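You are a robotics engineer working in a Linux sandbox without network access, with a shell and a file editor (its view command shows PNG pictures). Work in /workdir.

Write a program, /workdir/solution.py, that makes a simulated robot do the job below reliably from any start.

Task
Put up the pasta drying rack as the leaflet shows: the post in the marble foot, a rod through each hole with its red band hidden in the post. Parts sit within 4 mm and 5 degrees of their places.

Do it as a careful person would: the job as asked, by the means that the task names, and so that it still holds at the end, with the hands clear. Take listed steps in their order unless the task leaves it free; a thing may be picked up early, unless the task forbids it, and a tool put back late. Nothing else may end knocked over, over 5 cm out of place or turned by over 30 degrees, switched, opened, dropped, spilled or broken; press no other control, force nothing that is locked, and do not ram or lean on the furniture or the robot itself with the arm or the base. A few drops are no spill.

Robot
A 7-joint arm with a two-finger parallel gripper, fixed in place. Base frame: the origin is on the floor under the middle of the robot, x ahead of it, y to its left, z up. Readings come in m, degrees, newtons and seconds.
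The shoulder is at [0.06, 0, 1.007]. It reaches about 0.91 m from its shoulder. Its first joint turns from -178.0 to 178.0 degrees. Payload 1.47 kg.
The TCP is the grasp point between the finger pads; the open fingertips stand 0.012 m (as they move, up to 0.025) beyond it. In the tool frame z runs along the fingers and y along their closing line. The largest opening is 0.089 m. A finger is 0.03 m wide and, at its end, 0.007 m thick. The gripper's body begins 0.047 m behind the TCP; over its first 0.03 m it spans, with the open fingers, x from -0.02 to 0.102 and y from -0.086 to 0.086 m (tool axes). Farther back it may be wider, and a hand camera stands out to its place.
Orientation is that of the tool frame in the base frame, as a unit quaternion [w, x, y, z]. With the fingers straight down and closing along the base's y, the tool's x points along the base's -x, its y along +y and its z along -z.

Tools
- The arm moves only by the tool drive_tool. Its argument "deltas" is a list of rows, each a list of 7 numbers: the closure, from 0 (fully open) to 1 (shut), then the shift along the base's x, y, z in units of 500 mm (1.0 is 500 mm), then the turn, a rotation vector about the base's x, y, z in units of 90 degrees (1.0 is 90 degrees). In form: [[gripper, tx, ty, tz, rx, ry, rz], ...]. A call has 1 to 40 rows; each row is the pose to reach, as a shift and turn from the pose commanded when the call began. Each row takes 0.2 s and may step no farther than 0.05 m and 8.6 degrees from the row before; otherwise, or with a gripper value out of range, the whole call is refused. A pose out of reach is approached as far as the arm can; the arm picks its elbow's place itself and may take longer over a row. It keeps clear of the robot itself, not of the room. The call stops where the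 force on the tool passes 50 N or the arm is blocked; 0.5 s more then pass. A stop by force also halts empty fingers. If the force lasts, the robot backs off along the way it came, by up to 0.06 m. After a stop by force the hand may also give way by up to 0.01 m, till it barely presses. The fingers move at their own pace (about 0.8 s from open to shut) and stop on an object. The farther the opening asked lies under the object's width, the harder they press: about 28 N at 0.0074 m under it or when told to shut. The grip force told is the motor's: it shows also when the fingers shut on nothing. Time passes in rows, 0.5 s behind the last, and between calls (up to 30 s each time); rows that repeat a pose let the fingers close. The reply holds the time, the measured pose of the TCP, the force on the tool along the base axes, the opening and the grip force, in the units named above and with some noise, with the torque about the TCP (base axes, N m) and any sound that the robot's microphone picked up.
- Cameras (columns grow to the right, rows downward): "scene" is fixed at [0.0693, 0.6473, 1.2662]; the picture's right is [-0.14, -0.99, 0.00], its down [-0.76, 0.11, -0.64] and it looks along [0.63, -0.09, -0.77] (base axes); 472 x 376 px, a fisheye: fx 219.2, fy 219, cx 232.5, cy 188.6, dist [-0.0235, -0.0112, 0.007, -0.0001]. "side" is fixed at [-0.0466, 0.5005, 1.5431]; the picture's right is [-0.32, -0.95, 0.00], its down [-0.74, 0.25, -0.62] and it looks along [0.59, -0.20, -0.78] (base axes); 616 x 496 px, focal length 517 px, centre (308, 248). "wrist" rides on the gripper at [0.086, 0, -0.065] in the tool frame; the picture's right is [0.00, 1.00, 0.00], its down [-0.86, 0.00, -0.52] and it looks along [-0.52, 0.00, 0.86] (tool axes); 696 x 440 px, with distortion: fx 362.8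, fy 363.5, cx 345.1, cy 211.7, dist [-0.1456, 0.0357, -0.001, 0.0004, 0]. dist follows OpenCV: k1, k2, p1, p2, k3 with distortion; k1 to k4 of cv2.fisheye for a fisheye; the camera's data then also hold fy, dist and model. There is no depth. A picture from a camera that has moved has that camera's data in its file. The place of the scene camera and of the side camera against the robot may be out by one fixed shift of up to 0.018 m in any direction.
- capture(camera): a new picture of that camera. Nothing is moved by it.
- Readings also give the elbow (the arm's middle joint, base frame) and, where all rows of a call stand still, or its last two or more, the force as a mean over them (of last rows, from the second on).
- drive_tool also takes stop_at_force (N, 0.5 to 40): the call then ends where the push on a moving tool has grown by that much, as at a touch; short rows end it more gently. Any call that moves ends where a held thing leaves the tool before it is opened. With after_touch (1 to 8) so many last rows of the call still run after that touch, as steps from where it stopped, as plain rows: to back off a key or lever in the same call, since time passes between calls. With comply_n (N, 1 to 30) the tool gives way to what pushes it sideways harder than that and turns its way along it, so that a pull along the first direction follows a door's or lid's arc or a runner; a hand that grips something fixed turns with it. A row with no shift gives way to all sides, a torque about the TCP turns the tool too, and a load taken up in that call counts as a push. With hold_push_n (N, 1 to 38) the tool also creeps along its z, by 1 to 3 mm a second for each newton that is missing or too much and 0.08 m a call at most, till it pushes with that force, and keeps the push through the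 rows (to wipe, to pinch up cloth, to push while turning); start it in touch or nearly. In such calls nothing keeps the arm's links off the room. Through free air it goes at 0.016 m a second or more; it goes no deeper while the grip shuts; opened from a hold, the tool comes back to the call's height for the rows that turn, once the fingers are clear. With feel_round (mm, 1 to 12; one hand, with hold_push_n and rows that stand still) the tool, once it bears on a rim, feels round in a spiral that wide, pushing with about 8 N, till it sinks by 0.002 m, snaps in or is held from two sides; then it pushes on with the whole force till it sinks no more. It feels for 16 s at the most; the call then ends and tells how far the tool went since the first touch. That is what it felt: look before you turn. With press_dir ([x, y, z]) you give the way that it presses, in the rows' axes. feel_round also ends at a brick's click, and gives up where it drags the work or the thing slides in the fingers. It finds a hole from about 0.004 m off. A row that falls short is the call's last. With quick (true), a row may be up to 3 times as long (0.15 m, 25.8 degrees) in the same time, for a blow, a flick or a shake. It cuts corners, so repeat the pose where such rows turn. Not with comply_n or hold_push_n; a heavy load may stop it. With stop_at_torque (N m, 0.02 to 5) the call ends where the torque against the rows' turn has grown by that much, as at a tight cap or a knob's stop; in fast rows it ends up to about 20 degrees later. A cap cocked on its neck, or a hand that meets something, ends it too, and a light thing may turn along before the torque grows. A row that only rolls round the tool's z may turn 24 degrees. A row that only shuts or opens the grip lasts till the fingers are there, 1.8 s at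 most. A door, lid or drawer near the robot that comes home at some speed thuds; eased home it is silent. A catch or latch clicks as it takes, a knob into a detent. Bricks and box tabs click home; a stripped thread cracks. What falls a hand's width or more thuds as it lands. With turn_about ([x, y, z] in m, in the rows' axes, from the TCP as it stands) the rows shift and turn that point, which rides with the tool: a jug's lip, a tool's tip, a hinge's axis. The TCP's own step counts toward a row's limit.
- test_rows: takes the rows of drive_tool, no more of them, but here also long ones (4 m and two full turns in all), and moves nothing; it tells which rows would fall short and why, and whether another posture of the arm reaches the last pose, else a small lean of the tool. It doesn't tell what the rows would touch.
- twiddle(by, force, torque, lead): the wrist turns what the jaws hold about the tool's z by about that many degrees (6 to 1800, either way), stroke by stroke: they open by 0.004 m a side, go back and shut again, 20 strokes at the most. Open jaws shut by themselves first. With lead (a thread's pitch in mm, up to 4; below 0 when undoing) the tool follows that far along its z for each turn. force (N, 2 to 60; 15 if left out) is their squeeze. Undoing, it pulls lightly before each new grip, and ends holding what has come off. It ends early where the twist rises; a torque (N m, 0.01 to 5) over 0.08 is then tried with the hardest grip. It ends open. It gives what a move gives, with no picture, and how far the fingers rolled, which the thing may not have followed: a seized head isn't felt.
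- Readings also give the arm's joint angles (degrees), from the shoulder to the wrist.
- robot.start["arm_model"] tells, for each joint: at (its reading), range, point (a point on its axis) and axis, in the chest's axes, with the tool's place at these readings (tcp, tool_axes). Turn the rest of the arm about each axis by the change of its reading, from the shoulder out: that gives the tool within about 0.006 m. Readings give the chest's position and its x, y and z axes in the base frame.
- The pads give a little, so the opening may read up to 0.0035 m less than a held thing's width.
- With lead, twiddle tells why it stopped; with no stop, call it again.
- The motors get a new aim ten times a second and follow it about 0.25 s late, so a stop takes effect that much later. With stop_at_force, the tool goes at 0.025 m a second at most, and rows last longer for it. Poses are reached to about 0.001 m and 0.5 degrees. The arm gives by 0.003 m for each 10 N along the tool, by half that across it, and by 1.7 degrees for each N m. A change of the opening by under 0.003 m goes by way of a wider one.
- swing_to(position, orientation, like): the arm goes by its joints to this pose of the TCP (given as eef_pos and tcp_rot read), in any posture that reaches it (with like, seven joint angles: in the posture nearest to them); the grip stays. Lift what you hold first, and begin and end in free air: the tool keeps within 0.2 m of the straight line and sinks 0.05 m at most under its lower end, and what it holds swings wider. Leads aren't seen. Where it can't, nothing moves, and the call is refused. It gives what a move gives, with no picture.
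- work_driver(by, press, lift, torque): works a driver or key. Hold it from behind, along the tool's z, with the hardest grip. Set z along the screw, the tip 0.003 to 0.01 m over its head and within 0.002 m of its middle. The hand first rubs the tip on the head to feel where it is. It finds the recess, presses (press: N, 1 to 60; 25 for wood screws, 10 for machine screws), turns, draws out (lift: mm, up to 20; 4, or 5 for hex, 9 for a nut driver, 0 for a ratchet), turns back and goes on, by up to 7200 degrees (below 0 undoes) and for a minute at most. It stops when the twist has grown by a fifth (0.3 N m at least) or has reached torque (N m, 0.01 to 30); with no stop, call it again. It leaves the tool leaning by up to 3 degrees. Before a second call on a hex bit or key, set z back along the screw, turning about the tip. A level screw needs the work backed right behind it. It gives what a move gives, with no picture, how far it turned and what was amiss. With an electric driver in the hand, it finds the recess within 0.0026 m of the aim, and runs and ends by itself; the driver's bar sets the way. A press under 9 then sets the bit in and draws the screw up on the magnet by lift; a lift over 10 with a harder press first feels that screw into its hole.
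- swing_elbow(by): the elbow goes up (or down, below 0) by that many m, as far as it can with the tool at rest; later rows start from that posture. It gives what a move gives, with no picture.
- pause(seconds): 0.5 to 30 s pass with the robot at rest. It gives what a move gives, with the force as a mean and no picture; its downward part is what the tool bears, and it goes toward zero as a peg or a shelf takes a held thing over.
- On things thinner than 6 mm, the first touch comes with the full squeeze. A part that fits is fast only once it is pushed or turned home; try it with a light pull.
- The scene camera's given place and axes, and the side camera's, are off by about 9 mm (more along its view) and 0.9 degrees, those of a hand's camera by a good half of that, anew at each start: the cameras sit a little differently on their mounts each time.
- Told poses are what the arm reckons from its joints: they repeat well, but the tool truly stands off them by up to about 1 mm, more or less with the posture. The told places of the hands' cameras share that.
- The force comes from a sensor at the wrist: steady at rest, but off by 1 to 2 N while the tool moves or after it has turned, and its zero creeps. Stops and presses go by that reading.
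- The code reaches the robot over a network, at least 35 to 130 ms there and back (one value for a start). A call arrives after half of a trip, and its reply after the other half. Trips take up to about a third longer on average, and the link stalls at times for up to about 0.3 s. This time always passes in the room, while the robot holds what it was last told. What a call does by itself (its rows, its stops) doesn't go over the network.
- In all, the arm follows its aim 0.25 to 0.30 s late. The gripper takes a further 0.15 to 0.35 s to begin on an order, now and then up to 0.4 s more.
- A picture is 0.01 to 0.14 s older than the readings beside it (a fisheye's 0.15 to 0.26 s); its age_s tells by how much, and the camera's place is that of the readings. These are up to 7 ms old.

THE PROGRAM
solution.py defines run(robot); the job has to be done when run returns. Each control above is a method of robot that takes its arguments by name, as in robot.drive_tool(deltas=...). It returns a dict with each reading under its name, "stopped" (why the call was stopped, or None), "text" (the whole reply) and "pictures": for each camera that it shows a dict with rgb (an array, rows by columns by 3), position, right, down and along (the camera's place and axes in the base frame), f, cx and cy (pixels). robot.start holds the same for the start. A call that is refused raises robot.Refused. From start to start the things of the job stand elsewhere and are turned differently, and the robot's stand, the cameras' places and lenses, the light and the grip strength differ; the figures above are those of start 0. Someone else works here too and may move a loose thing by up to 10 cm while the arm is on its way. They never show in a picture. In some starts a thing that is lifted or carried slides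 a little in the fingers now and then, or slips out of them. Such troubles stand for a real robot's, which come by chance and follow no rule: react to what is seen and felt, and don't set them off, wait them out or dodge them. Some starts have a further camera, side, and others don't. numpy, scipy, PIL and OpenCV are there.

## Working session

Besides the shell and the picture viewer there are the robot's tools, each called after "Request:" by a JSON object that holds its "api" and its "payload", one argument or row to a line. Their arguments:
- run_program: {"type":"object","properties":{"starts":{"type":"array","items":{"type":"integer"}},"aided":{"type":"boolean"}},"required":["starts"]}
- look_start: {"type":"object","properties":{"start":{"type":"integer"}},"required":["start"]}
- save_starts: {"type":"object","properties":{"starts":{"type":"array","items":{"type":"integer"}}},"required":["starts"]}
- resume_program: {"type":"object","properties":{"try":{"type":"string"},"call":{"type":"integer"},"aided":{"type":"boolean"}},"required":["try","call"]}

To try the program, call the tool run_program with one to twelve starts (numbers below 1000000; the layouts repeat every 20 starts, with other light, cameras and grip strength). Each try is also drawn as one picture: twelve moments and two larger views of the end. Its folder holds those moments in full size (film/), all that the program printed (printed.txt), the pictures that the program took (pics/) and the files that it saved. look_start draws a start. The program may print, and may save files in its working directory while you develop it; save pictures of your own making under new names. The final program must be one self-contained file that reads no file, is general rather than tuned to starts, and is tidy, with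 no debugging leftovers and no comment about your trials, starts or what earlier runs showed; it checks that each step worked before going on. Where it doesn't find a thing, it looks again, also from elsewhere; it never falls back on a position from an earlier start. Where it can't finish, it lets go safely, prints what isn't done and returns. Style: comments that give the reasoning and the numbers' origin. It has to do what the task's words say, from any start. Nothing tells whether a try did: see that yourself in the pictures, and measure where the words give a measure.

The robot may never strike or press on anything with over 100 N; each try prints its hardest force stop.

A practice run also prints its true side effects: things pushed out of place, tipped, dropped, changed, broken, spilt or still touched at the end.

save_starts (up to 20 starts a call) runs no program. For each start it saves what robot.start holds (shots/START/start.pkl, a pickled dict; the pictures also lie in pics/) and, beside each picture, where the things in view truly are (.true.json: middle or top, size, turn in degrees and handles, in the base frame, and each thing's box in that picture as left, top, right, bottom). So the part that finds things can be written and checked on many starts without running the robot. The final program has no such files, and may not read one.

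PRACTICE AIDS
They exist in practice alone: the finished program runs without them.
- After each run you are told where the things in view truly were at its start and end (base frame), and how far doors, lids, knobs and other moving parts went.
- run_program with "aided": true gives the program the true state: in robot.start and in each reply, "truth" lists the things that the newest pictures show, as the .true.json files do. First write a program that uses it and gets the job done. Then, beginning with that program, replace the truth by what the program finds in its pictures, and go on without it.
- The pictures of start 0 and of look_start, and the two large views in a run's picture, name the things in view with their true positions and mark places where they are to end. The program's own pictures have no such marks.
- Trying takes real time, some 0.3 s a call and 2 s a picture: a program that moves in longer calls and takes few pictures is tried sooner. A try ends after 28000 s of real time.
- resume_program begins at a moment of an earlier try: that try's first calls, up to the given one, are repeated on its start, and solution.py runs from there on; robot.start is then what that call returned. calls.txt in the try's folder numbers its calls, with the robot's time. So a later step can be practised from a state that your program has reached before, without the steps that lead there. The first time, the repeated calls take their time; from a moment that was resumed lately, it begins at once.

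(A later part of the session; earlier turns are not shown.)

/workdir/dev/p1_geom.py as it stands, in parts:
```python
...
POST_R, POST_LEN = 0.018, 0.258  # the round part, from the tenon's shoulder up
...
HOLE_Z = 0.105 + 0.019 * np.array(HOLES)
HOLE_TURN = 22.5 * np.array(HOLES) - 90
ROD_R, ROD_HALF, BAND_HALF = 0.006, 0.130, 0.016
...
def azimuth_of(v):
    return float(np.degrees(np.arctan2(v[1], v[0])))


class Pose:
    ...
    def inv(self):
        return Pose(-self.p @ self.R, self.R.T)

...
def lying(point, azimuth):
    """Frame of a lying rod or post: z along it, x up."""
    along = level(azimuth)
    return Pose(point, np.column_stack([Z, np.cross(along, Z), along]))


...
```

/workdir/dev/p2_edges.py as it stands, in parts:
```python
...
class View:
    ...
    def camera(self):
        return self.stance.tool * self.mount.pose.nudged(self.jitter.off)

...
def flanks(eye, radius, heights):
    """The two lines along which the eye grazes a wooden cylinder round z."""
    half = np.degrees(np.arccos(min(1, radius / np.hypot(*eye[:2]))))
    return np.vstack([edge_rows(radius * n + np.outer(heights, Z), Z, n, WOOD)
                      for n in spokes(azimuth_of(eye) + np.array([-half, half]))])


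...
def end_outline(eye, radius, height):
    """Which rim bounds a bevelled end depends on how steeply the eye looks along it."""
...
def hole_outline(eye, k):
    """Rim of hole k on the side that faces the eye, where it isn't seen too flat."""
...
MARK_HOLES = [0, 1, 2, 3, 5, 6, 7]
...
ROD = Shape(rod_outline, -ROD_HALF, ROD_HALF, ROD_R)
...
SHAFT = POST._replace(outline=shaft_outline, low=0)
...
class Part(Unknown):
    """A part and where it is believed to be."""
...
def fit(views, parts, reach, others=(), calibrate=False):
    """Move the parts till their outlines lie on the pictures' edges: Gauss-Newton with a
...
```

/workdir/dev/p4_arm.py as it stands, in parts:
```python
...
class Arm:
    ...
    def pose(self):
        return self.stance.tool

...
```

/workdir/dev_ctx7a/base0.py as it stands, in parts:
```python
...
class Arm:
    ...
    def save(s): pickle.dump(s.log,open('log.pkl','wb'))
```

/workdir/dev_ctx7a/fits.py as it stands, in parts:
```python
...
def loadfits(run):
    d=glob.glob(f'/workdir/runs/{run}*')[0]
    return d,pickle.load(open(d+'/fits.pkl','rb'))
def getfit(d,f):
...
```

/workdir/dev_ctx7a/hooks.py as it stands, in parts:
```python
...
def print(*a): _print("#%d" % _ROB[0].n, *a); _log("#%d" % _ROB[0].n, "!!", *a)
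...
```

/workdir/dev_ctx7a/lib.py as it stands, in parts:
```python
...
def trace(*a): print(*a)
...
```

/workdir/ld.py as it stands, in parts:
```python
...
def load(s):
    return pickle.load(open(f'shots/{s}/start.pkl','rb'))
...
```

Request:
{"api": "run_program", "payload": {
  "starts": [45,61,62,63,64,65,66,67,68,69,70,71]
}}

```text
start 45: the program ran to its end; ended at 645 s after 305 calls; force stops 0; side effects: none; picture: runs/020_start45/film.png
truly, at the start (base frame, m): rack post middle [0.606, 0.118, 0.758], turned -45.0 degrees; drying rod middle [0.222, 0.676, 0.758], turned -49.0 degrees; drying rod middle [0.251, 0.642, 0.758], turned -49.0 degrees; drying rod middle [0.281, 0.609, 0.758], turned -49.0 degrees; drying rod middle [0.311, 0.575, 0.758], turned -49.0 degrees; drying rod middle [0.461, 0.269, 0.758], turned -44.0 degrees; drying rod middle [0.494, 0.238, 0.758], turned -44.0 degrees; drying rod middle [0.526, 0.207, 0.758], turned -44.0 degrees; drying rod middle [0.558, 0.175, 0.758], turned -44.0 degrees; rod rest middle [0.267, 0.625, 0.748], turned -49.0 degrees; marble foot middle [0.392, 0.407, 0.756], turned -45.0 degrees
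truly, at the end (base frame, m): rack post middle [0.393, 0.407, 0.889], turned -45.0 degrees; drying rod middle [0.392, 0.406, 1.009], turned -157.0 degrees; drying rod middle [0.393, 0.407, 0.914], turned -90.0 degrees; drying rod middle [0.394, 0.407, 0.895], turned -113.0 degrees; drying rod middle [0.394, 0.406, 0.876], turned -135.0 degrees; drying rod middle [0.393, 0.407, 0.933], turned -68.0 degrees; drying rod middle [0.393, 0.407, 0.952], turned -45.0 degrees; drying rod middle [0.393, 0.408, 0.971], turned 158.0 degrees; drying rod middle [0.393, 0.407, 0.99], turned -180.0 degrees; marble foot middle [0.392, 0.407, 0.756], turned -45.0 degrees; rod rest middle [0.511, 0.221, 0.748], turned -44.0 degrees; leaflet middle [0.616, 0.504, 0.873], turned -47.0 degrees
#305 The rack is up.
#305 real 1244 cpu 75 pics 65

start 61: the program ran to its end; ended at 842 s after 407 calls; force stops 0; side effects: none; picture: runs/020_start61/film.png
truly, at the start (base frame, m): rack post middle [0.412, -0.345, 0.758], turned -90.0 degrees; drying rod middle [0.383, 0.331, 0.758], turned -69.0 degrees; drying rod middle [0.4, 0.289, 0.758], turned -69.0 degrees; drying rod middle [0.416, 0.247, 0.758], turned -69.0 degrees; drying rod middle [0.433, 0.205, 0.758], turned -69.0 degrees; drying rod middle [0.459, -0.133, 0.758], turned -84.0 degrees; drying rod middle [0.464, -0.178, 0.758], turned -84.0 degrees; drying rod middle [0.468, -0.223, 0.758], turned -84.0 degrees; drying rod middle [0.473, -0.268, 0.758], turned -84.0 degrees; rod rest middle [0.466, -0.202, 0.748], turned -84.0 degrees; marble foot middle [0.465, 0.01, 0.756], turned -90.0 degrees
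truly, at the end (base frame, m): rack post middle [0.465, 0.01, 0.889], turned 90.0 degrees; drying rod middle [0.465, 0.009, 1.009], turned -23.0 degrees; drying rod middle [0.464, 0.009, 0.99], turned -45.0 degrees; drying rod middle [0.466, 0.009, 0.914], turned 45.0 degrees; drying rod middle [0.465, 0.01, 0.895], turned 22.0 degrees; drying rod middle [0.465, 0.011, 0.876], turned -179.0 degrees; drying rod middle [0.463, 0.011, 0.933], turned -113.0 degrees; drying rod middle [0.465, 0.009, 0.952], turned -90.0 degrees; drying rod middle [0.466, 0.01, 0.971], turned 113.0 degrees; leaflet middle [0.737, 0.058, 0.873], turned -95.0 degrees; marble foot middle [0.465, 0.01, 0.756], turned -90.0 degrees; rod rest middle [0.408, 0.267, 0.748], turned -69.0 degrees
#345 Setback: the part sits askew in the fingers.
#407 The rack is up.
#407 real 1603 cpu 134 pics 83

start 62: the program ran to its end; ended at 878 s after 392 calls; force stops 0; side effects: none; picture: runs/020_start62/film.png
truly, at the start (base frame, m): rack post middle [0.462, -0.345, 0.758], turned -90.0 degrees; drying rod middle [0.48, 0.304, 0.758], turned -115.0 degrees; drying rod middle [0.461, 0.263, 0.758], turned -115.0 degrees; drying rod middle [0.441, 0.222, 0.758], turned -115.0 degrees; drying rod middle [0.422, 0.181, 0.758], turned -115.0 degrees; drying rod middle [0.401, -0.139, 0.758], turned -81.0 degrees; drying rod middle [0.408, -0.183, 0.758], turned -81.0 degrees; drying rod middle [0.415, -0.227, 0.758], turned -81.0 degrees; drying rod middle [0.422, -0.272, 0.758], turned -81.0 degrees; rod rest middle [0.412, -0.206, 0.748], turned -81.0 degrees
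truly, at the end (base frame, m): rack post middle [0.515, 0.01, 0.889], turned 90.0 degrees; drying rod middle [0.515, 0.011, 1.009], turned 158.0 degrees; drying rod middle [0.514, 0.01, 0.933], turned 66.0 degrees; drying rod middle [0.515, 0.01, 0.914], turned -136.0 degrees; drying rod middle [0.515, 0.011, 0.895], turned -156.0 degrees; drying rod middle [0.515, 0.01, 0.876], turned -179.0 degrees; drying rod middle [0.516, 0.01, 0.952], turned -89.0 degrees; drying rod middle [0.516, 0.011, 0.971], turned 113.0 degrees; drying rod middle [0.516, 0.011, 0.99], turned 135.0 degrees; marble foot middle [0.515, 0.01, 0.756], turned -90.0 degrees; rod rest middle [0.451, 0.241, 0.748], turned -115.0 degrees; leaflet middle [0.77, 0.002, 0.873], turned -100.0 degrees
#392 The rack is up.
#392 real 1586 cpu 112 pics 75

start 63: the program ran to its end; ended at 841 s after 377 calls; force stops 0; side effects: none; picture: runs/020_start63/film.png
truly, at the start (base frame, m): rack post middle [0.462, -0.545, 0.758], turned -90.0 degrees; drying rod middle [0.46, 0.121, 0.758], turned -97.0 degrees; drying rod middle [0.454, 0.077, 0.758], turned -97.0 degrees; drying rod middle [0.448, 0.032, 0.758], turned -97.0 degrees; drying rod middle [0.442, -0.013, 0.758], turned -97.0 degrees; drying rod middle [0.479, -0.313, 0.758], turned -93.0 degrees; drying rod middle [0.477, -0.358, 0.758], turned -93.0 degrees; drying rod middle [0.474, -0.403, 0.758], turned -93.0 degrees; drying rod middle [0.471, -0.448, 0.758], turned -93.0 degrees; marble foot middle [0.515, -0.19, 0.756], turned -90.0 degrees; rod rest middle [0.451, 0.053, 0.748], turned -97.0 degrees; rod rest middle [0.475, -0.382, 0.748], turned -93.0 degrees
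truly, at the end (base frame, m): rack post middle [0.515, -0.19, 0.889], turned -90.0 degrees; drying rod middle [0.516, -0.19, 0.933], turned 68.0 degrees; drying rod middle [0.515, -0.19, 0.914], turned 46.0 degrees; drying rod middle [0.516, -0.19, 0.895], turned 22.0 degrees; drying rod middle [0.516, -0.19, 0.876], turned 0.0 degrees; drying rod middle [0.515, -0.19, 0.952], turned -90.0 degrees; drying rod middle [0.515, -0.189, 0.971], turned -67.0 degrees; drying rod middle [0.515, -0.191, 0.99], turned 135.0 degrees; drying rod middle [0.516, -0.189, 1.009], turned -22.0 degrees; marble foot middle [0.515, -0.19, 0.756], turned -90.0 degrees; rod rest middle [0.475, -0.382, 0.748], turned -93.0 degrees
#377 The rack is up.
#377 real 1582 cpu 104 pics 73

start 64: the program ran to its end; ended at 785 s after 371 calls; force stops 0; side effects: none; picture: runs/020_start64/film.png
truly, at the start (base frame, m): rack post middle [0.677, 0.118, 0.758], turned -45.0 degrees; drying rod middle [0.184, 0.574, 0.758], turned -29.0 degrees; drying rod middle [0.223, 0.552, 0.758], turned -29.0 degrees; drying rod middle [0.263, 0.53, 0.758], turned -29.0 degrees; drying rod middle [0.302, 0.509, 0.758], turned -29.0 degrees; drying rod middle [0.532, 0.245, 0.758], turned -44.0 degrees; drying rod middle [0.564, 0.213, 0.758], turned -44.0 degrees; drying rod middle [0.596, 0.182, 0.758], turned -44.0 degrees; drying rod middle [0.628, 0.15, 0.758], turned -44.0 degrees; rod rest middle [0.581, 0.197, 0.748], turned -44.0 degrees
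truly, at the end (base frame, m): rack post middle [0.463, 0.407, 0.889], turned -45.0 degrees; drying rod middle [0.465, 0.408, 0.933], turned -67.0 degrees; drying rod middle [0.465, 0.407, 0.914], turned -90.0 degrees; drying rod middle [0.464, 0.407, 0.895], turned -113.0 degrees; drying rod middle [0.465, 0.406, 0.876], turned -135.0 degrees; drying rod middle [0.464, 0.407, 0.952], turned -45.0 degrees; drying rod middle [0.463, 0.407, 0.971], turned 158.0 degrees; drying rod middle [0.464, 0.406, 0.99], turned -180.0 degrees; drying rod middle [0.464, 0.406, 1.009], turned 23.0 degrees; marble foot middle [0.463, 0.407, 0.756], turned -45.0 degrees; rod rest middle [0.581, 0.197, 0.748], turned -44.0 degrees
#371 The rack is up.
#371 real 1456 cpu 85 pics 72

start 65: the program ran to its end; ended at 694 s after 334 calls; force stops 0; side effects: none; picture: runs/020_start65/film.png
truly, at the start (base frame, m): rack post middle [0.606, 0.118, 0.758], turned -45.0 degrees; drying rod middle [0.222, 0.676, 0.758], turned -49.0 degrees; drying rod middle [0.251, 0.642, 0.758], turned -49.0 degrees; drying rod middle [0.281, 0.609, 0.758], turned -49.0 degrees; drying rod middle [0.311, 0.575, 0.758], turned -49.0 degrees; drying rod middle [0.461, 0.269, 0.758], turned -44.0 degrees; drying rod middle [0.494, 0.238, 0.758], turned -44.0 degrees; drying rod middle [0.526, 0.207, 0.758], turned -44.0 degrees; drying rod middle [0.558, 0.175, 0.758], turned -44.0 degrees; marble foot middle [0.392, 0.407, 0.756], turned -45.0 degrees; rod rest middle [0.267, 0.625, 0.748], turned -49.0 degrees
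truly, at the end (base frame, m): rack post middle [0.393, 0.407, 0.889], turned -45.0 degrees; drying rod middle [0.392, 0.407, 1.009], turned -158.0 degrees; drying rod middle [0.393, 0.407, 0.914], turned -90.0 degrees; drying rod middle [0.393, 0.406, 0.895], turned -113.0 degrees; drying rod middle [0.394, 0.406, 0.876], turned -135.0 degrees; drying rod middle [0.393, 0.407, 0.933], turned -68.0 degrees; drying rod middle [0.392, 0.407, 0.952], turned -45.0 degrees; drying rod middle [0.392, 0.407, 0.971], turned 157.0 degrees; drying rod middle [0.392, 0.407, 0.99], turned 180.0 degrees; marble foot middle [0.392, 0.407, 0.756], turned -45.0 degrees; rod rest middle [0.511, 0.221, 0.748], turned -44.0 degrees; leaflet middle [0.616, 0.504, 0.873], turned -47.0 degrees
#334 The rack is up.
#334 real 1326 cpu 80 pics 67

start 66: the program ran to its end; ended at 757 s after 346 calls; force stops 0; side effects: none; picture: runs/020_start66/film.png
truly, at the start (base frame, m): rack post middle [0.677, 0.189, 0.758], turned -45.0 degrees; drying rod middle [0.214, 0.658, 0.758], turned -32.0 degrees; drying rod middle [0.252, 0.634, 0.758], turned -32.0 degrees; drying rod middle [0.29, 0.61, 0.758], turned -32.0 degrees; drying rod middle [0.328, 0.586, 0.758], turned -32.0 degrees; drying rod middle [0.54, 0.353, 0.758], turned -35.0 degrees; drying rod middle [0.577, 0.327, 0.758], turned -35.0 degrees; drying rod middle [0.614, 0.301, 0.758], turned -35.0 degrees; drying rod middle [0.65, 0.275, 0.758], turned -35.0 degrees
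truly, at the end (base frame, m): rack post middle [0.463, 0.478, 0.889], turned -45.0 degrees; drying rod middle [0.463, 0.478, 1.009], turned 24.0 degrees; drying rod middle [0.464, 0.477, 0.933], turned -68.0 degrees; drying rod middle [0.464, 0.477, 0.914], turned -89.0 degrees; drying rod middle [0.463, 0.478, 0.895], turned -111.0 degrees; drying rod middle [0.464, 0.477, 0.876], turned 45.0 degrees; drying rod middle [0.464, 0.477, 0.952], turned -45.0 degrees; drying rod middle [0.463, 0.477, 0.971], turned -22.0 degrees; drying rod middle [0.463, 0.477, 0.99], turned 1.0 degrees; marble foot middle [0.463, 0.477, 0.756], turned -45.0 degrees; rod rest middle [0.596, 0.314, 0.748], turned -35.0 degrees
#346 The rack is up.
#346 real 1440 cpu 78 pics 69

start 67: the program ran to its end; ended at 774 s after 353 calls; force stops 0; side effects: none; picture: runs/020_start67/film.png
truly, at the start (base frame, m): rack post middle [0.462, -0.545, 0.758], turned -90.0 degrees; drying rod middle [0.494, 0.134, 0.758], turned -61.0 degrees; drying rod middle [0.516, 0.095, 0.758], turned -61.0 degrees; drying rod middle [0.538, 0.056, 0.758], turned -61.0 degrees; drying rod middle [0.56, 0.017, 0.758], turned -61.0 degrees; drying rod middle [0.493, -0.348, 0.758], turned -88.0 degrees; drying rod middle [0.495, -0.393, 0.758], turned -88.0 degrees; drying rod middle [0.497, -0.438, 0.758], turned -88.0 degrees; drying rod middle [0.499, -0.483, 0.758], turned -88.0 degrees; rod rest middle [0.496, -0.417, 0.748], turned -88.0 degrees
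truly, at the end (base frame, m): rack post middle [0.515, -0.189, 0.889], turned -90.0 degrees; drying rod middle [0.515, -0.19, 0.933], turned 68.0 degrees; drying rod middle [0.517, -0.19, 0.914], turned 45.0 degrees; drying rod middle [0.516, -0.191, 0.895], turned 23.0 degrees; drying rod middle [0.516, -0.19, 0.876], turned 1.0 degrees; drying rod middle [0.515, -0.19, 0.952], turned -89.0 degrees; drying rod middle [0.514, -0.19, 0.971], turned 113.0 degrees; drying rod middle [0.515, -0.191, 0.99], turned -45.0 degrees; drying rod middle [0.516, -0.189, 1.009], turned -22.0 degrees; marble foot middle [0.515, -0.19, 0.756], turned -90.0 degrees; rod rest middle [0.527, 0.075, 0.748], turned -61.0 degrees
#353 The rack is up.
#353 real 1463 cpu 98 pics 68

start 68: the program ran to its end; ended at 701 s after 338 calls; force stops 0; side effects: none; picture: runs/020_start68/film.png
truly, at the start (base frame, m): rack post middle [0.462, -0.395, 0.758], turned -90.0 degrees; drying rod middle [0.41, 0.246, 0.758], turned -96.0 degrees; drying rod middle [0.405, 0.202, 0.758], turned -96.0 degrees; drying rod middle [0.4, 0.157, 0.758], turned -96.0 degrees; drying rod middle [0.396, 0.112, 0.758], turned -96.0 degrees; drying rod middle [0.408, -0.197, 0.758], turned -88.0 degrees; drying rod middle [0.41, -0.242, 0.758], turned -88.0 degrees; drying rod middle [0.412, -0.286, 0.758], turned -88.0 degrees; drying rod middle [0.413, -0.331, 0.758], turned -88.0 degrees; rod rest middle [0.403, 0.178, 0.748], turned -96.0 degrees; marble foot middle [0.515, -0.04, 0.756], turned -90.0 degrees
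truly, at the end (base frame, m): rack post middle [0.515, -0.04, 0.889], turned 90.0 degrees; drying rod middle [0.515, -0.041, 1.009], turned -22.0 degrees; drying rod middle [0.515, -0.04, 0.933], turned 67.0 degrees; drying rod middle [0.516, -0.04, 0.914], turned 45.0 degrees; drying rod middle [0.516, -0.04, 0.895], turned -157.0 degrees; drying rod middle [0.515, -0.039, 0.876], turned -179.0 degrees; drying rod middle [0.517, -0.04, 0.952], turned 91.0 degrees; drying rod middle [0.517, -0.039, 0.971], turned 113.0 degrees; drying rod middle [0.516, -0.038, 0.99], turned 135.0 degrees; marble foot middle [0.515, -0.04, 0.756], turned -90.0 degrees; rod rest middle [0.411, -0.265, 0.748], turned -88.0 degrees; leaflet middle [0.761, -0.036, 0.873], turned -102.0 degrees
#338 The rack is up.
#338 real 1377 cpu 100 pics 69

start 69: the program ran to its end; ended at 748 s after 344 calls; force stops 0; side effects: none; picture: runs/020_start69/film.png
truly, at the start (base frame, m): rack post middle [0.748, 0.118, 0.758], turned -45.0 degrees; drying rod middle [0.267, 0.569, 0.758], turned -44.0 degrees; drying rod middle [0.299, 0.538, 0.758], turned -44.0 degrees; drying rod middle [0.331, 0.507, 0.758], turned -44.0 degrees; drying rod middle [0.364, 0.475, 0.758], turned -44.0 degrees; drying rod middle [0.619, 0.312, 0.758], turned -44.0 degrees; drying rod middle [0.652, 0.281, 0.758], turned -44.0 degrees; drying rod middle [0.684, 0.25, 0.758], turned -44.0 degrees; drying rod middle [0.717, 0.218, 0.758], turned -44.0 degrees; rod rest middle [0.669, 0.264, 0.748], turned -44.0 degrees; marble foot middle [0.534, 0.407, 0.756], turned -45.0 degrees
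truly, at the end (base frame, m): rack post middle [0.534, 0.407, 0.889], turned -45.0 degrees; drying rod middle [0.534, 0.407, 0.933], turned -67.0 degrees; drying rod middle [0.532, 0.406, 0.914], turned -90.0 degrees; drying rod middle [0.533, 0.407, 0.895], turned -112.0 degrees; drying rod middle [0.534, 0.407, 0.876], turned -135.0 degrees; drying rod middle [0.534, 0.406, 0.952], turned -45.0 degrees; drying rod middle [0.534, 0.408, 0.971], turned -22.0 degrees; drying rod middle [0.534, 0.407, 0.99], turned 0.0 degrees; drying rod middle [0.534, 0.408, 1.009], turned 23.0 degrees; marble foot middle [0.534, 0.407, 0.756], turned -45.0 degrees; rod rest middle [0.316, 0.521, 0.748], turned -44.0 degrees
#344 The rack is up.
#344 real 1373 cpu 79 pics 70

start 70: the program ran to its end; ended at 1071 s after 499 calls; force stops 0; side effects: none; picture: runs/020_start70/film.png
truly, at the start (base frame, m): rack post middle [0.677, 0.118, 0.758], turned -45.0 degrees; drying rod middle [0.196, 0.579, 0.758], turned -47.0 degrees; drying rod middle [0.227, 0.546, 0.758], turned -47.0 degrees; drying rod middle [0.257, 0.513, 0.758], turned -47.0 degrees; drying rod middle [0.288, 0.48, 0.758], turned -47.0 degrees; drying rod middle [0.54, 0.259, 0.758], turned -48.0 degrees; drying rod middle [0.57, 0.225, 0.758], turned -48.0 degrees; drying rod middle [0.6, 0.192, 0.758], turned -48.0 degrees; drying rod middle [0.63, 0.158, 0.758], turned -48.0 degrees; rod rest middle [0.586, 0.208, 0.748], turned -48.0 degrees
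truly, at the end (base frame, m): rack post middle [0.463, 0.407, 0.889], turned -45.0 degrees; drying rod middle [0.464, 0.407, 0.933], turned -67.0 degrees; drying rod middle [0.464, 0.407, 0.914], turned -90.0 degrees; drying rod middle [0.463, 0.407, 0.895], turned -112.0 degrees; drying rod middle [0.464, 0.406, 0.876], turned -134.0 degrees; drying rod middle [0.464, 0.408, 0.952], turned -44.0 degrees; drying rod middle [0.463, 0.408, 0.971], turned -22.0 degrees; drying rod middle [0.463, 0.406, 0.99], turned 1.0 degrees; drying rod middle [0.463, 0.407, 1.009], turned 23.0 degrees; marble foot middle [0.463, 0.407, 0.756], turned -45.0 degrees; rod rest middle [0.243, 0.529, 0.748], turned -47.0 degrees
#202 Setback: the part has left the fingers.
#412 Setback: the part sits askew in the fingers.
#418 Setback: the part has left the fingers.
#499 The rack is up.
#499 real 1749 cpu 119 pics 93

start 71: the program ran to its end; ended at 875 s after 408 calls; force stops 0; side effects: none; picture: runs/020_start71/film.png
truly, at the start (base frame, m): rack post middle [0.712, 0.012, 0.758], turned -45.0 degrees; drying rod middle [0.218, 0.443, 0.758], turned -38.0 degrees; drying rod middle [0.253, 0.416, 0.758], turned -38.0 degrees; drying rod middle [0.289, 0.388, 0.758], turned -38.0 degrees; drying rod middle [0.324, 0.36, 0.758], turned -38.0 degrees; drying rod middle [0.551, 0.147, 0.758], turned -30.0 degrees; drying rod middle [0.59, 0.124, 0.758], turned -30.0 degrees; drying rod middle [0.629, 0.101, 0.758], turned -30.0 degrees; drying rod middle [0.668, 0.078, 0.758], turned -30.0 degrees; marble foot middle [0.499, 0.301, 0.756], turned -45.0 degrees; rod rest middle [0.61, 0.112, 0.748], turned -30.0 degrees; rod rest middle [0.272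, 0.401, 0.748], turned -38.0 degrees
truly, at the end (base frame, m): rack post middle [0.499, 0.301, 0.889], turned -45.0 degrees; drying rod middle [0.499, 0.3, 1.009], turned 22.0 degrees; drying rod middle [0.499, 0.301, 0.914], turned 90.0 degrees; drying rod middle [0.498, 0.301, 0.895], turned 68.0 degrees; drying rod middle [0.499, 0.301, 0.876], turned 45.0 degrees; drying rod middle [0.499, 0.3, 0.933], turned -67.0 degrees; drying rod middle [0.499, 0.301, 0.952], turned -44.0 degrees; drying rod middle [0.499, 0.3, 0.971], turned 158.0 degrees; drying rod middle [0.499, 0.3, 0.99], turned 1.0 degrees; marble foot middle [0.499, 0.301, 0.756], turned -45.0 degrees; rod rest middle [0.611, 0.112, 0.748], turned -30.0 degrees
#408 The rack is up.
#408 real 1539 cpu 91 pics 76
```

```bash
cd /workdir; cp -r dev dev_ctx7b; cat dev/ends.py; cat runs/020_start64/printed.txt | cut -c1-300; for s in 64 68; do echo == $s; grep 'sits' runs/020_start$s/trace.txt | cut -c1-100; done
```

```text
# ends.py RUN call:k ... zoom on both ends of rod k in all views of that rack fit
from fits import *
d,F=loadfits(sys.argv[1]); ims=[]
for a in sys.argv[2:]:
    c,k=map(int,a.split(':'))
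    V,P=getfit(d,[f for f in F if f['call']<=c and f['parts'][0][0]=='shaft_outline'][-1])
    rod=min(P[1:],key=lambda p:abs(p.pose.p[2]-0.877-0.019*k))
    for v in V:
        im=np.pad(draw(v,[rod,P[0]],6),((600,600),(600,600),(0,0)))
        for e in (-1,0,1):
            u=np.int32((v.project(rod.pose(e*ROD_HALF*Z))+0.5)*6)+600
            u=np.clip(u,150,[im.shape[1]-150,im.shape[0]-150])
            t=im[u[1]-100:u[1]+100,u[0]-150:u[0]+150].copy(); cv2.putText(t,a,(3,15),0,0.5,(0,255,255)); ims.append(t)
mont(ims,6,'/workdir/pics/m.png')
#371 The rack is up.
#371 real 1456 cpu 85 pics 72
== 64
#86    sits 0 [-0.0045 -0.231 -0.8298] 0.5019 61 0.9836
#113    sits 1 [0.0579 -0.2881 -1.177] 0.1583 61 0.8852
#123    sits 1 [-0.2074 -0.1983 -0.3427] 0.1101 61 0.8852
#151    sits 2 [0.4972 -0.3761 -0.4786] 0.3697 61 0.8852
#181    sits 3 [-0.0772 -0.2753 -0.8109] 0.5662 61 0.8852
#219    sits 4 [0.0663 -0.2196 -2.084] 0.0282 60 0.9167
#229    sits 4 [-0.5072 -0.0766 0.0053] 0.3926 61 0.8689
#258    sits 5 [-0.2975 0.9215 -2.816] -0.3629 62 0.8387
#268    sits 5 [-0.1345 0.2774 0.9952] 0.6315 61 0.7049
#297    sits 6 [0.0806 0.4742 -2.465] 0.596 60 0.8667
#307    sits 6 [0.7395 0.0568 1.247] -0.0122 57 0.8947
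#335    sits 7 [0.675 0.1273 -1.969] -0.1505 56 0.9286
#345    sits 7 [-0.067 0.1106 2.174] -0.7783 51 0.9216
#355    sits 7 [0.0801 0.5276 -2.457] -0.3897 53 0.8113
#365    sits 7 [0.4213 -0.1994 1.511] 0.1546 50 0.96
#371    sits 0 [-0.1096 0.1977 -1.215] -0.1525 81 1
#371    sits 1 [-0.0238 0.2094 0.2267] -0.2855 74 0.8378
#371    sits 2 [0.3956 0.1 -0.577] 0.3003 72 0.7639
#371    sits 3 [0.2166 -0.1096 -1.015] 0.1824 83 0.9277
#371    sits 4 [0.1142 -0.3245 -0.2154] -0.0287 89 0.9551
#371    sits 5 [0.368 0.7129 1.127] 0.145 75 0.8933
#371    sits 6 [0.2321 -0.1236 1.508] -0.0301 84 0.9286
#371    sits 7 [0.2281 -0.0605 -0.7767] 0.5529 97 0.8247
== 68
#90    sits 0 [0.006 0.9717 -0.938] -0.1139 61 0.9836
#118    sits 1 [-0.6098 0.6599 1.011] -0.0611 61 0.8852
#128    sits 1 [0.0362 0.3175 0.6764] 0.0028 61 0.9508
#157    sits 2 [0.4449 0.3314 1.144] 0.0767 61 0.918
#167    sits 2 [0.3875 0.2445 0.694] 0.0538 61 0.8525
#196    sits 3 [-0.728 -0.6376 3.37] -1.247 63 0.9048
#206    sits 3 [-0.1443 0.0292 -2.072] 0.1939 60 0.9167
#216    sits 3 [-0.9116 0.2473 -0.7222] 0.5672 61 0.918
#251    sits 4 [-0.1036 -0.0743 0.2031] 0.7672 61 0.9344
#278    sits 5 [0.3834 0.5817 0.271] 0.5037 61 0.8689
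#305    sits 6 [0.4152 0.3529 0.7234] 0.2052 61 0.8525
#332    sits 7 [0.5655 -0.1972 -0.3738] -0.0893 61 0.9344
#338    sits 0 [-0.473 0.1545 -0.827] -0.2129 77 0.987
#338    sits 1 [0.2293 -0.254 -0.124] -0.2828 73 0.9041
#338    sits 2 [0.5279 -0.0756 -0.1366] -0.3104 70 0.9286
#338    sits 3 [0.1483 0.5216 -0.3434] 0.0851 83 0.8795
#338    sits 4 [0.1263 -0.2648 1.205] 0.0803 89 0.8876
#338    sits 5 [0.1281 -0.5058 1.303] 0.0917 80 0.9125
#338    sits 6 [0.1853 -0.4642 1.397] 0.1167 86 0.8837
#338    sits 7 [0.4466 0.1315 0.3333] -0.4338 95 0.8842
```

View /workdir/runs/020_start70/film.png

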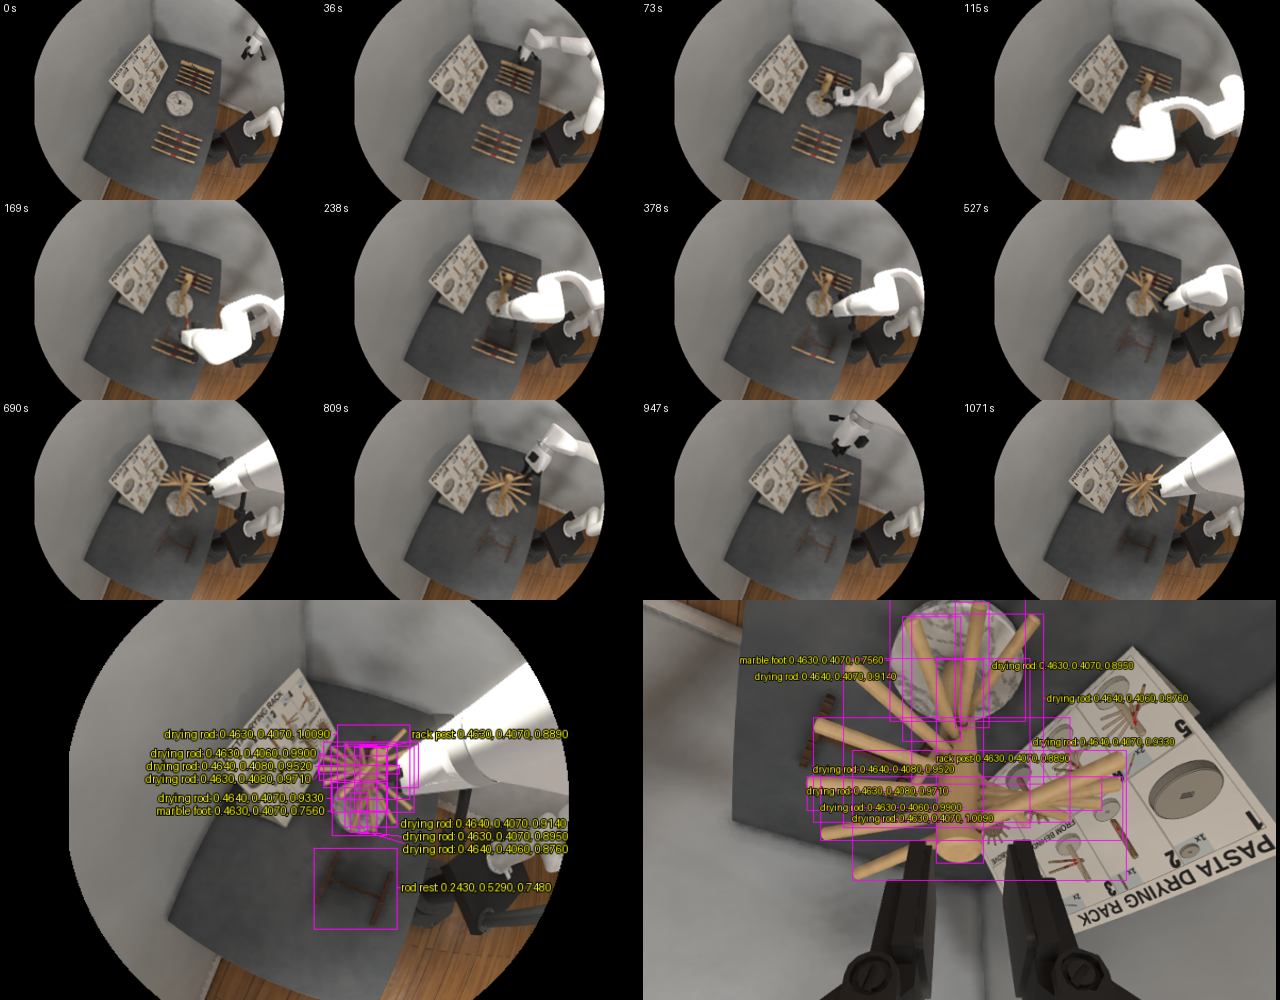

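```bash
cd /workdir; cat dev/fits.py; cat dev/lib.py; cat > dev/truth20.py <<'EOF'
T={45:((392.29,406.86),[(394,406),(394,407),(393,407),(393,407),(393,407),(393,408),(393,407),(392,406)]),
61:((465,10),[(465,11),(465,10),(466,9),(463,11),(465,9),(466,10),(464,9),(465,9)]),
62:((515,10),[(515,10),(515,11),(515,10),(514,10),(516,10),(516,11),(516,11),(515,11)]),
63:((515,-190),[(516,-190),(516,-190),(515,-190),(516,-190),(515,-190),(515,-189),(515,-191),(516,-189)]),
64:((463.0,406.86),[(465,406),(464,407),(465,407),(465,408),(464,407),(463,407),(464,406),(464,406)]),
65:((392.29,406.86),[(394,406),(393,406),(393,407),(393,407),(392,407),(392,407),(392,407),(392,407)]),
66:((463.0,477.5),[(464,477),(463,478),(464,477),(464,477),(464,477),(463,477),(463,477),(463,478)]),
67:((515,-190),[(516,-190),(516,-191),(517,-190),(515,-190),(515,-190),(514,-190),(515,-191),(516,-189)]),
68:((515,-40),[(515,-39),(516,-40),(516,-40),(515,-40),(517,-40),(517,-39),(516,-38),(515,-41)]),
69:((533.7,406.86),[(534,407),(533,407),(532,406),(534,407),(534,406),(534,408),(534,407),(534,408)]),
70:((463.0,406.86),[(464,406),(463,407),(464,407),(464,407),(464,408),(463,408),(463,406),(463,407)]),
71:((498.5,300.8),[(499,301),(498,301),(499,301),(499,300),(499,301),(499,300),(499,300),(499,300)])}
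EOF
cat > dev/t26.py <<'EOF'
from fits import *
from truth20 import T
E=[];TT=[]
for s,(f,rods) in T.items():
    d,F=loadfits('020_start%d'%s)
    V,P=getfit(d,[x for x in F if x['parts'][0][0]=='shaft_outline' and len(x['parts'])==9 and len(x['views'])==2][-1])
    post=P[0]; R=sorted(P[1:],key=lambda p:p.pose.p[2]); A=[];e=[];t=[]
    for k,r in enumerate(R):
        h=post.pose*lying(HOLE_Z[k]*Z,HOLE_TURN[k]); m=h.inv()(r.pose.p)[2]*1000; a=h.R[:2,2]
        tt=(np.array(rods[k])-f)@a; A.append(a); e.append(m-tt); t.append(tt)
    b=np.linalg.lstsq(np.array(A),np.array(e),rcond=None)[0]; E+=e; TT+=t
    print(s,'true',np.round(t,1),'bias',b.round(1),'res %.2f'%np.std(e-np.array(A)@b),'cams',[int(azimuth_of(v.camera.R[:,2])) for v in V],'post',(post.pose(0.17*Z)[:2]*1000-f).round(1),np.degrees(post.pose.R[:2,2]).round(2))
print('rms err',np.sqrt(np.mean(np.square(E))),'rms true',np.sqrt(np.mean(np.square(TT))),np.abs(TT).max())
EOF
python3 dev/t26.py
```

```text
# usage: fits.py RUNPREFIX [cols scale call...]   (lists fits, or draws the last fit made at those calls)
from lib import *
SH={v.outline.__name__:v for v in list(globals().values()) if isinstance(v,Shape)}
def loadfits(run):
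    d=glob.glob(f'/workdir/runs/{run}*')[0]
    return d,pickle.load(open(d+'/fits.pkl','rb'))
def getfit(d,f):
    pics=sorted(glob.glob(d+'/pics/*_wrist.png'),key=lambda n:int(n.split('/')[-1].split('_')[0]))
    m=Part(None,Pose(*f['mount']))
    z=Unknown(np.radians([0.01, 0.2, 0.2, 0.2, 0.2, 0.2, 0.01])); z.off=f['zeros']
    V=[View(dict(meta,rgb=cv2.imread(pics[n])[...,::-1]),Stance(Pose(*t[0]),t[1],t[2],z),g,m) for n,meta,t,g in f['views']]
    for v,x in zip(V,f['views']): v.jitter.off=x[2][3]
    P=[]
    for name,pose,prior,slack,seen,share in f['parts']:
        p=Part(SH[name],Pose(*prior)); p.pose=Pose(*pose); p.slack=slack; p.off=p.prior.offset(p.pose); P.append(p)
    return V,P
if __name__=='__main__':
    d,F=loadfits(sys.argv[1])
    if len(sys.argv)==2:
        for f in F: print(f['call'],[v[0] for v in f['views']],[(p[0][:4],int(p[4]),round(float(p[5]),2)) for p in f['parts']])
    else:
        ims=[]
        for c in sys.argv[4:]:
            V,P=getfit(d,[f for f in F if f['call']<=int(c.rstrip('a'))][-1])
            for v in (V if c.endswith('a') else V[-1:]):
                im=draw(v,P,float(sys.argv[3])); cv2.putText(im,c,(3,15),0,0.5,(0,255,255)); ims.append(im)
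        mont(ims,int(sys.argv[2]),'/workdir/pics/m.png')
import glob,pickle,sys,json
sys.path.insert(0,'/workdir/dev'); sys.path.insert(0,'/workdir')
from mont import mont
def trace(*a): print(*a)
def trace_fit(*a): pass
for f in sorted(glob.glob('/workdir/dev/p[0-9]_*.py')): exec(compile(open(f).read(),f,'exec'))
np.set_printoptions(precision=4,suppress=True,linewidth=200)
def draw(view,parts,s=2,gain=None,mask=False):
    gain=gain or 230/np.percentile(view.rgb,99.5)
    im=cv2.resize(np.uint8(np.clip(view.rgb[...,::-1]*gain,0,255)),None,fx=s,fy=s,interpolation=cv2.INTER_CUBIC)
    if mask:
        c,_=cv2.findContours(cv2.resize(np.uint8(1-view.clear()),None,fx=s,fy=s,interpolation=0),cv2.RETR_LIST,cv2.CHAIN_APPROX_SIMPLE); cv2.drawContours(im,c,-1,(255,100,0),1)
    for p in parts:
        tc=view.camera.inv()*p.pose
        for u in view.pixels(tc(p.shape.outline(tc.inv().p)[:,:3])):
            if abs(u).max()<3000: cv2.circle(im,tuple(int(round(x)) for x in (u+0.5)*s-0.5),1,(0,255,0) if p.shape.radius<0.01 else (255,0,255),-1)
    return im
def show(pose,ref=None):
    o=(ref or Pose()).offset(pose); return np.round(np.r_[o[:3]*1000,np.degrees(o[3:])],2)
def toolof(l):
    q=l['tcp_rot']; return Pose(l['eef_pos'],Rotation.from_quat([*q[1:],q[0]]).as_matrix())
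class Fake:
    class Refused(Exception): pass
    def __init__(s,start): s.start=start
def pic_view(run,num,gap=0.024):
    "View of a picture of a run, with the run's final mount (joint zeros ignored)"
    from PIL import Image
    cam=lambda m: Pose(m['position'],Rotation.from_matrix(np.column_stack([m[k] for k in('right','down','along')])).as_matrix())
    m=json.load(open(f'/workdir/runs/{run}/pics/{num:03d}_wrist.json')); m['rgb']=np.array(Image.open(f'/workdir/runs/{run}/pics/{num:03d}_wrist.png').convert('RGB'))
    if run not in _FC: _FC[run]=pickle.load(open(f'/workdir/runs/{run}/fits.pkl','rb'))[-1]
    F=_FC[run]; mount=Part(None,Pose(*F['mount']))
    told=cam(m)*Pose(*F['mount0']).inv()
    return View(m,Stance(told,np.zeros((7,3)),np.zeros((7,3)),Unknown([1]*7)),gap,mount)
_FC={}Traceback (most recent call last):
  File "/workdir/dev/t26.py", line 1, in <module>
    from fits import *
  File "/workdir/dev/fits.py", line 3, in <module>
    SH={v.outline.__name__:v for v in list(globals().values()) if isinstance(v,Shape)}
        ^^^^^^^^^^^^^^^^^^
AttributeError: 'NoneType' object has no attribute '__name__'. Did you mean: '__ne__'?
```

```bash
cd /workdir; sed -i 's/if isinstance(v,Shape)}/if isinstance(v,Shape) and v.outline}/' dev/fits.py; python3 dev/t26.py
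```

```text
45 true [-1.8 -1.5 -0.7 -0.7 -0.6 -1.3 -0.1  0.7] bias [-0.1  0.2] res 0.25 cams [5, 95] post [ 0.1 -0.3] [-0.06 -0.07]
61 true [-1.   0.   1.4 -2.2  0.   0.9 -1.4 -0.9] bias [0.  0.7] res 0.22 cams [-43, -133] post [ 0.5 -0.8] [0.02 0.04]
62 true [ 0.  -0.9  0.  -0.9  1.   1.3  1.4  0.9] bias [-1.5  0.3] res 1.17 cams [-44, 44] post [ 1.  -2.2] [-0.15  0.22]
63 true [-0.  -0.4  0.  -0.9  0.  -0.4  0.7 -1.3] bias [-0.6 -0.4] res 0.22 cams [-67, 23] post [1. 1.] [-0.05  0.08]
64 true [-2.  -0.9 -2.  -2.3 -0.8 -0.1  0.9  1.2] bias [-1.5  0. ] res 0.62 cams [0, 90] post [0.6 0.2] [-0.03  0.06]
65 true [-1.8 -1.  -0.7 -0.7  0.1 -0.  -0.1 -0.2] bias [-0.5  0.2] res 0.38 cams [5, 94] post [ 0.6 -0. ] [-0.02  0.04]
66 true [-1.1  0.2 -1.  -0.7 -0.3  0.5  0.5 -0.5] bias [-0.7 -0.5] res 0.27 cams [4, 94] post [0.8 0.5] [-0.04  0.08]
67 true [-0.  -1.3 -1.4  0.   0.   0.9  0.7 -1.3] bias [-0.5 -0.2] res 0.20 cams [22, -67] post [ 0.3 -0.3] [-0.08  0.05]
68 true [-1.   0.4  0.7  0.   2.   2.2  2.1 -0.9] bias [-0.7  0.3] res 0.52 cams [-50, 39] post [ 0.8 -0.2] [-0.14  0.07]
69 true [-0.1  0.7  1.7 -0.3  0.4 -1.2 -0.1 -0.9] bias [-1.3 -0.7] res 1.40 cams [-4, 85] post [1.  0.4] [-0.09  0.01]
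70 true [-1.3  0.1 -1.  -1.  -1.5 -1.1  0.9 -0.1] bias [-0.9 -0.3] res 0.94 cams [0, 89] post [0.8 1.1] [-0.31 -0.06]
71 true [-0.2  0.5 -0.5 -0.1 -0.5  0.6  0.8  0.9] bias [-0.7 -0.1] res 0.41 cams [-10, 80] post [ 0.6 -0.1] [-0.06 -0.03]
rms err 0.9680518968582118 rms true 1.0031585874715208 2.2851786150128506
```

```bash
cd /workdir; cat > dev/t27.py <<'EOF'
from fits import *
from truth20 import T
import re
D=[]
for s,(f,rods) in T.items():
    d,F=loadfits('020_start%d'%s)
    S=[x for x in F if x['parts'][0][0]=='shaft_outline' and len(x['views'])==1]
    calls={}
    L=[re.match(r'#(\d+) +sits (\d)',l) for l in open(d+'/trace.txt')]; L=[(int(m[1]),int(m[2])) for m in L if m]
    for c,k in L:
        if sum(c==c2 for c2,_ in L)==1 and any(x['call']==c for x in S): calls[k]=c
    out=[]
    for k,c in sorted(calls.items()):
        V,P=getfit(d,[x for x in S if x['call']==c][-1]); post=P[0]; r=P[-1]; v=V[0]
        h=post.pose*lying(HOLE_Z[k]*Z,HOLE_TURN[k]); m=h.inv()(r.pose.p)[2]*1000; a=h.R[:2,2]
        tt=(np.array(rods[k])-f)@a; sg=np.sign(v.camera.R[:2,0]@a)
        pe=(h.p[:2]*1000-f)@a; re_=(r.pose.p[:2]*1000-rods[k])@a
        out.append('%4d:%5.1f(p%4.1f r%4.1f)'%(azimuth_of(v.camera.R[:,2]),sg*(m-tt),sg*pe,sg*re_))
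        D.append((s,k,c,tt))
    print(s,' '.join(out))
pickle.dump(D,open('/tmp/D.pkl','wb'))
EOF
python3 dev/t27.py
```

```text
45   30:  1.0(p-0.3 r 0.6)   52:  1.3(p-0.5 r 0.9)   75:  0.7(p-1.4 r-0.7)   97: -0.0(p-0.9 r-0.9)  120:  0.4(p-0.5 r-0.1)  142:  1.6(p-0.2 r 1.4)   20: -1.0(p-0.0 r-1.0)   42:  0.4(p-0.4 r-0.1)
61  155:  1.0(p 0.9 r 1.9)   -2:  0.5(p-0.1 r 0.3)   30:  0.6(p-0.7 r-0.1) -127:  0.8(p 1.1 r 1.9)  -70: -0.6(p 0.1 r-0.5)  132: -0.1(p 0.1 r-0.0)  -60:  0.9(p-0.1 r 0.8)  -37:  0.2(p-0.1 r 0.1)
62   19: -0.9(p-1.3 r-2.2)   42: -1.1(p-2.7 r-3.8)   29: -0.4(p-2.3 r-2.7)   52: -1.4(p-1.8 r-3.2)  109:  0.1(p-0.8 r-0.7)   97:  2.2(p-0.6 r 1.6)  -25: -1.3(p-0.9 r-2.2)  -47:  0.4(p-1.1 r-0.7)
63   20: -0.8(p 0.4 r-0.4)   43: -0.5(p-0.0 r-0.5)   66:  0.1(p 0.1 r 0.2)   53:  0.2(p-0.5 r-0.2)   76: -0.4(p-0.8 r-1.1)  -81:  0.4(p 0.7 r 1.1)  -24:  0.2(p 0.5 r 0.7)  -36: -0.3(p 0.8 r 0.5)
64   30:  1.2(p-0.5 r 0.7)   87:  0.5(p-0.6 r-0.0)   74:  1.5(p-1.0 r 0.5)   97:  1.5(p-0.9 r 0.6)  -24: -0.8(p 0.1 r-0.7)   -2: -1.1(p 0.6 r-0.5)   20: -0.4(p 0.1 r-0.3)   34: -0.3(p 0.0 r-0.3)
65   29:  1.2(p-0.4 r 0.8)   87:  0.7(p 0.2 r 0.9)   74:  0.4(p-0.2 r 0.2)   96:  0.5(p-0.4 r 0.1)  119: -0.6(p 0.1 r-0.5)  141: -0.8(p-0.4 r-1.1)  -16: -0.4(p 0.3 r-0.1)   33:  0.1(p-0.6 r-0.5)
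66   65: -0.0(p-0.2 r-0.2)   52:  0.6(p-1.9 r-1.3)   75:  0.7(p-1.6 r-0.9)   97:  0.1(p-1.2 r-1.1)  120: -0.4(p-1.3 r-1.7)   -7:  0.2(p 0.7 r 0.9)   20: -0.1(p 1.0 r 0.9)   -2:  0.1(p 0.7 r 0.8)
67  -14:  0.2(p-0.6 r-0.4)    8:  0.5(p-0.4 r 0.2)   30:  0.6(p-0.2 r 0.3)  -91: -0.5(p 0.1 r-0.4)  -69: -0.4(p 0.2 r-0.1)  -46:  0.1(p 0.5 r 0.6)  -24: -0.1(p 0.6 r 0.6)   -1: -1.7(p-0.3 r-2.0)
68  -14: -0.1(p 0.4 r 0.3)   42: -0.3(p-0.3 r-0.6)   64:  0.0(p-0.8 r-0.8)   42:  0.7(p-0.6 r 0.1)   75:  1.8(p-0.6 r 1.2)   96:  2.0(p-0.9 r 1.1)  119:  1.4(p-0.5 r 0.9)  -38:  0.6(p 0.4 r 0.9)
69   30:  0.5(p-1.3 r-0.9)   52: -0.3(p-1.6 r-1.9)   65: -0.2(p-0.9 r-1.1)   92:  0.7(p-1.5 r-0.8)  -25: -0.3(p 0.4 r 0.1)   -7: -1.1(p 0.4 r-0.7)   19:  0.0(p 0.3 r 0.3)    7:  0.9(p 0.1 r 0.9)
70   30:  0.9(p-0.8 r 0.2)   42:  0.9(p-1.3 r-0.4)  102: -0.7(p-1.0 r-1.7)  132: -0.1(p-1.1 r-1.2)  120:  0.8(p-1.4 r-0.7)  133:  0.8(p-0.9 r-0.1)  -14:  0.8(p 0.5 r 1.4)   -2:  1.3(p 0.9 r 2.2)
71   20:  1.5(p-0.9 r 0.5)   43:  0.8(p-1.1 r-0.3)  111: -0.3(p-0.5 r-0.9)  -46: -0.8(p 0.3 r-0.5)  -24: -1.0(p 0.4 r-0.6)   -1:  0.1(p 0.7 r 0.7)   12: -0.4(p 0.4 r 0.0)    8: -0.0(p 0.0 r-0.0)
```

```bash
cd /workdir; cat > dev/t28.py <<'EOF'
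from fits import *
import lib
D=pickle.load(open('/tmp/D.pkl','rb')); FF={}
rows=[]
for s,k,c,tt in D:
    if s not in FF: FF={s:loadfits('020_start%d'%s)}
    d,F=FF[s]
    V,P=getfit(d,[x for x in F if x['call']==c and x['parts'][0][0]=='shaft_outline'][-1]); post=P[0]; r=P[-1]; v=V[0]
    h=post.pose*lying(HOLE_Z[k]*Z,HOLE_TURN[k]); m=h.inv()(r.pose.p)[2]*1000; sg=np.sign(h.R[:,2]@r.pose.R[:,2])
    eye=r.pose.inv()(v.camera.p); row=[s,k,azimuth_of(v.camera.R[:,2]),sg*(m-tt)*np.sign(eye[2])]
    for e in (np.sign(eye[2]),-np.sign(eye[2])):
        p=Part(ROD._replace(outline=lambda eye: end_outline(eye,ROD_R,e*ROD_HALF)),r.pose,(.01,.01,5,.001,.001,.001)); fit(V,[p],4,P[:-1])
        row+=[(eye[2]*e-ROD_HALF)/np.hypot(*eye[:2]), e*(p.off[2]*1000+sg*(m-tt)), p.agree, azimuth_of(e*r.pose.R[:,2])]
    for sh in (lambda eye: flanks(eye,POST_R,np.linspace(0.006,POST_LEN-0.006,50)), lambda eye: np.vstack([hole_outline(eye,k) for k in MARK_HOLES])):
        p=Part(SHAFT._replace(outline=sh),post.pose,(1,1,.1,.01,.01,.01)); fit(V,[p],3,P[1:]); row.append(1000*(p.pose.p-post.pose.p)@r.pose.R[:,2]*np.sign(eye[2]))
    rows.append(row)
A=np.array(rows); np.save('/tmp/A.npy',A)
print('err toward near end: mean %.2f sd %.2f'%(A[:,3].mean(),A[:,3].std()))
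for n,c in (('near',4),('far',8)): print(n,'steep %.2f'%A[:,c].mean(),'outward err %.2f sd %.2f'%(A[:,c+1].mean(),A[:,c+1].std()),'agree',A[:,c+2].mean())
az=np.r_[A[:,7],A[:,11]]; er=np.r_[A[:,5],A[:,9]]
for a in range(-180,180,45): m=(az>=a)&(az<a+45); print(a,m.sum(),er[m].mean().round(2),er[m].std().round(2))
print('flanks only',(A[:,3]-A[:,12]).mean(),(A[:,3]-A[:,12]).std(),'holes only',(A[:,3]-A[:,13]).mean(),(A[:,3]-A[:,13]).std())
EOF
python3 dev/t28.py
```

```text
err toward near end: mean 0.48 sd 0.65
near steep -0.22 outward err 0.61 sd 0.70 agree 6.822916666666667
far steep -0.66 outward err -0.12 sd 0.73 agree 6.6875
-180 23 0.67 0.77
-135 23 0.53 0.81
-90 30 0.02 0.7
-45 20 0.03 1.03
0 23 -0.03 0.7
45 23 -0.24 0.58
90 30 0.41 0.63
135 20 0.65 0.66
flanks only 0.4679499175384471 0.6494459502560774 holes only 0.5107449134090277 0.6411587808654375
```

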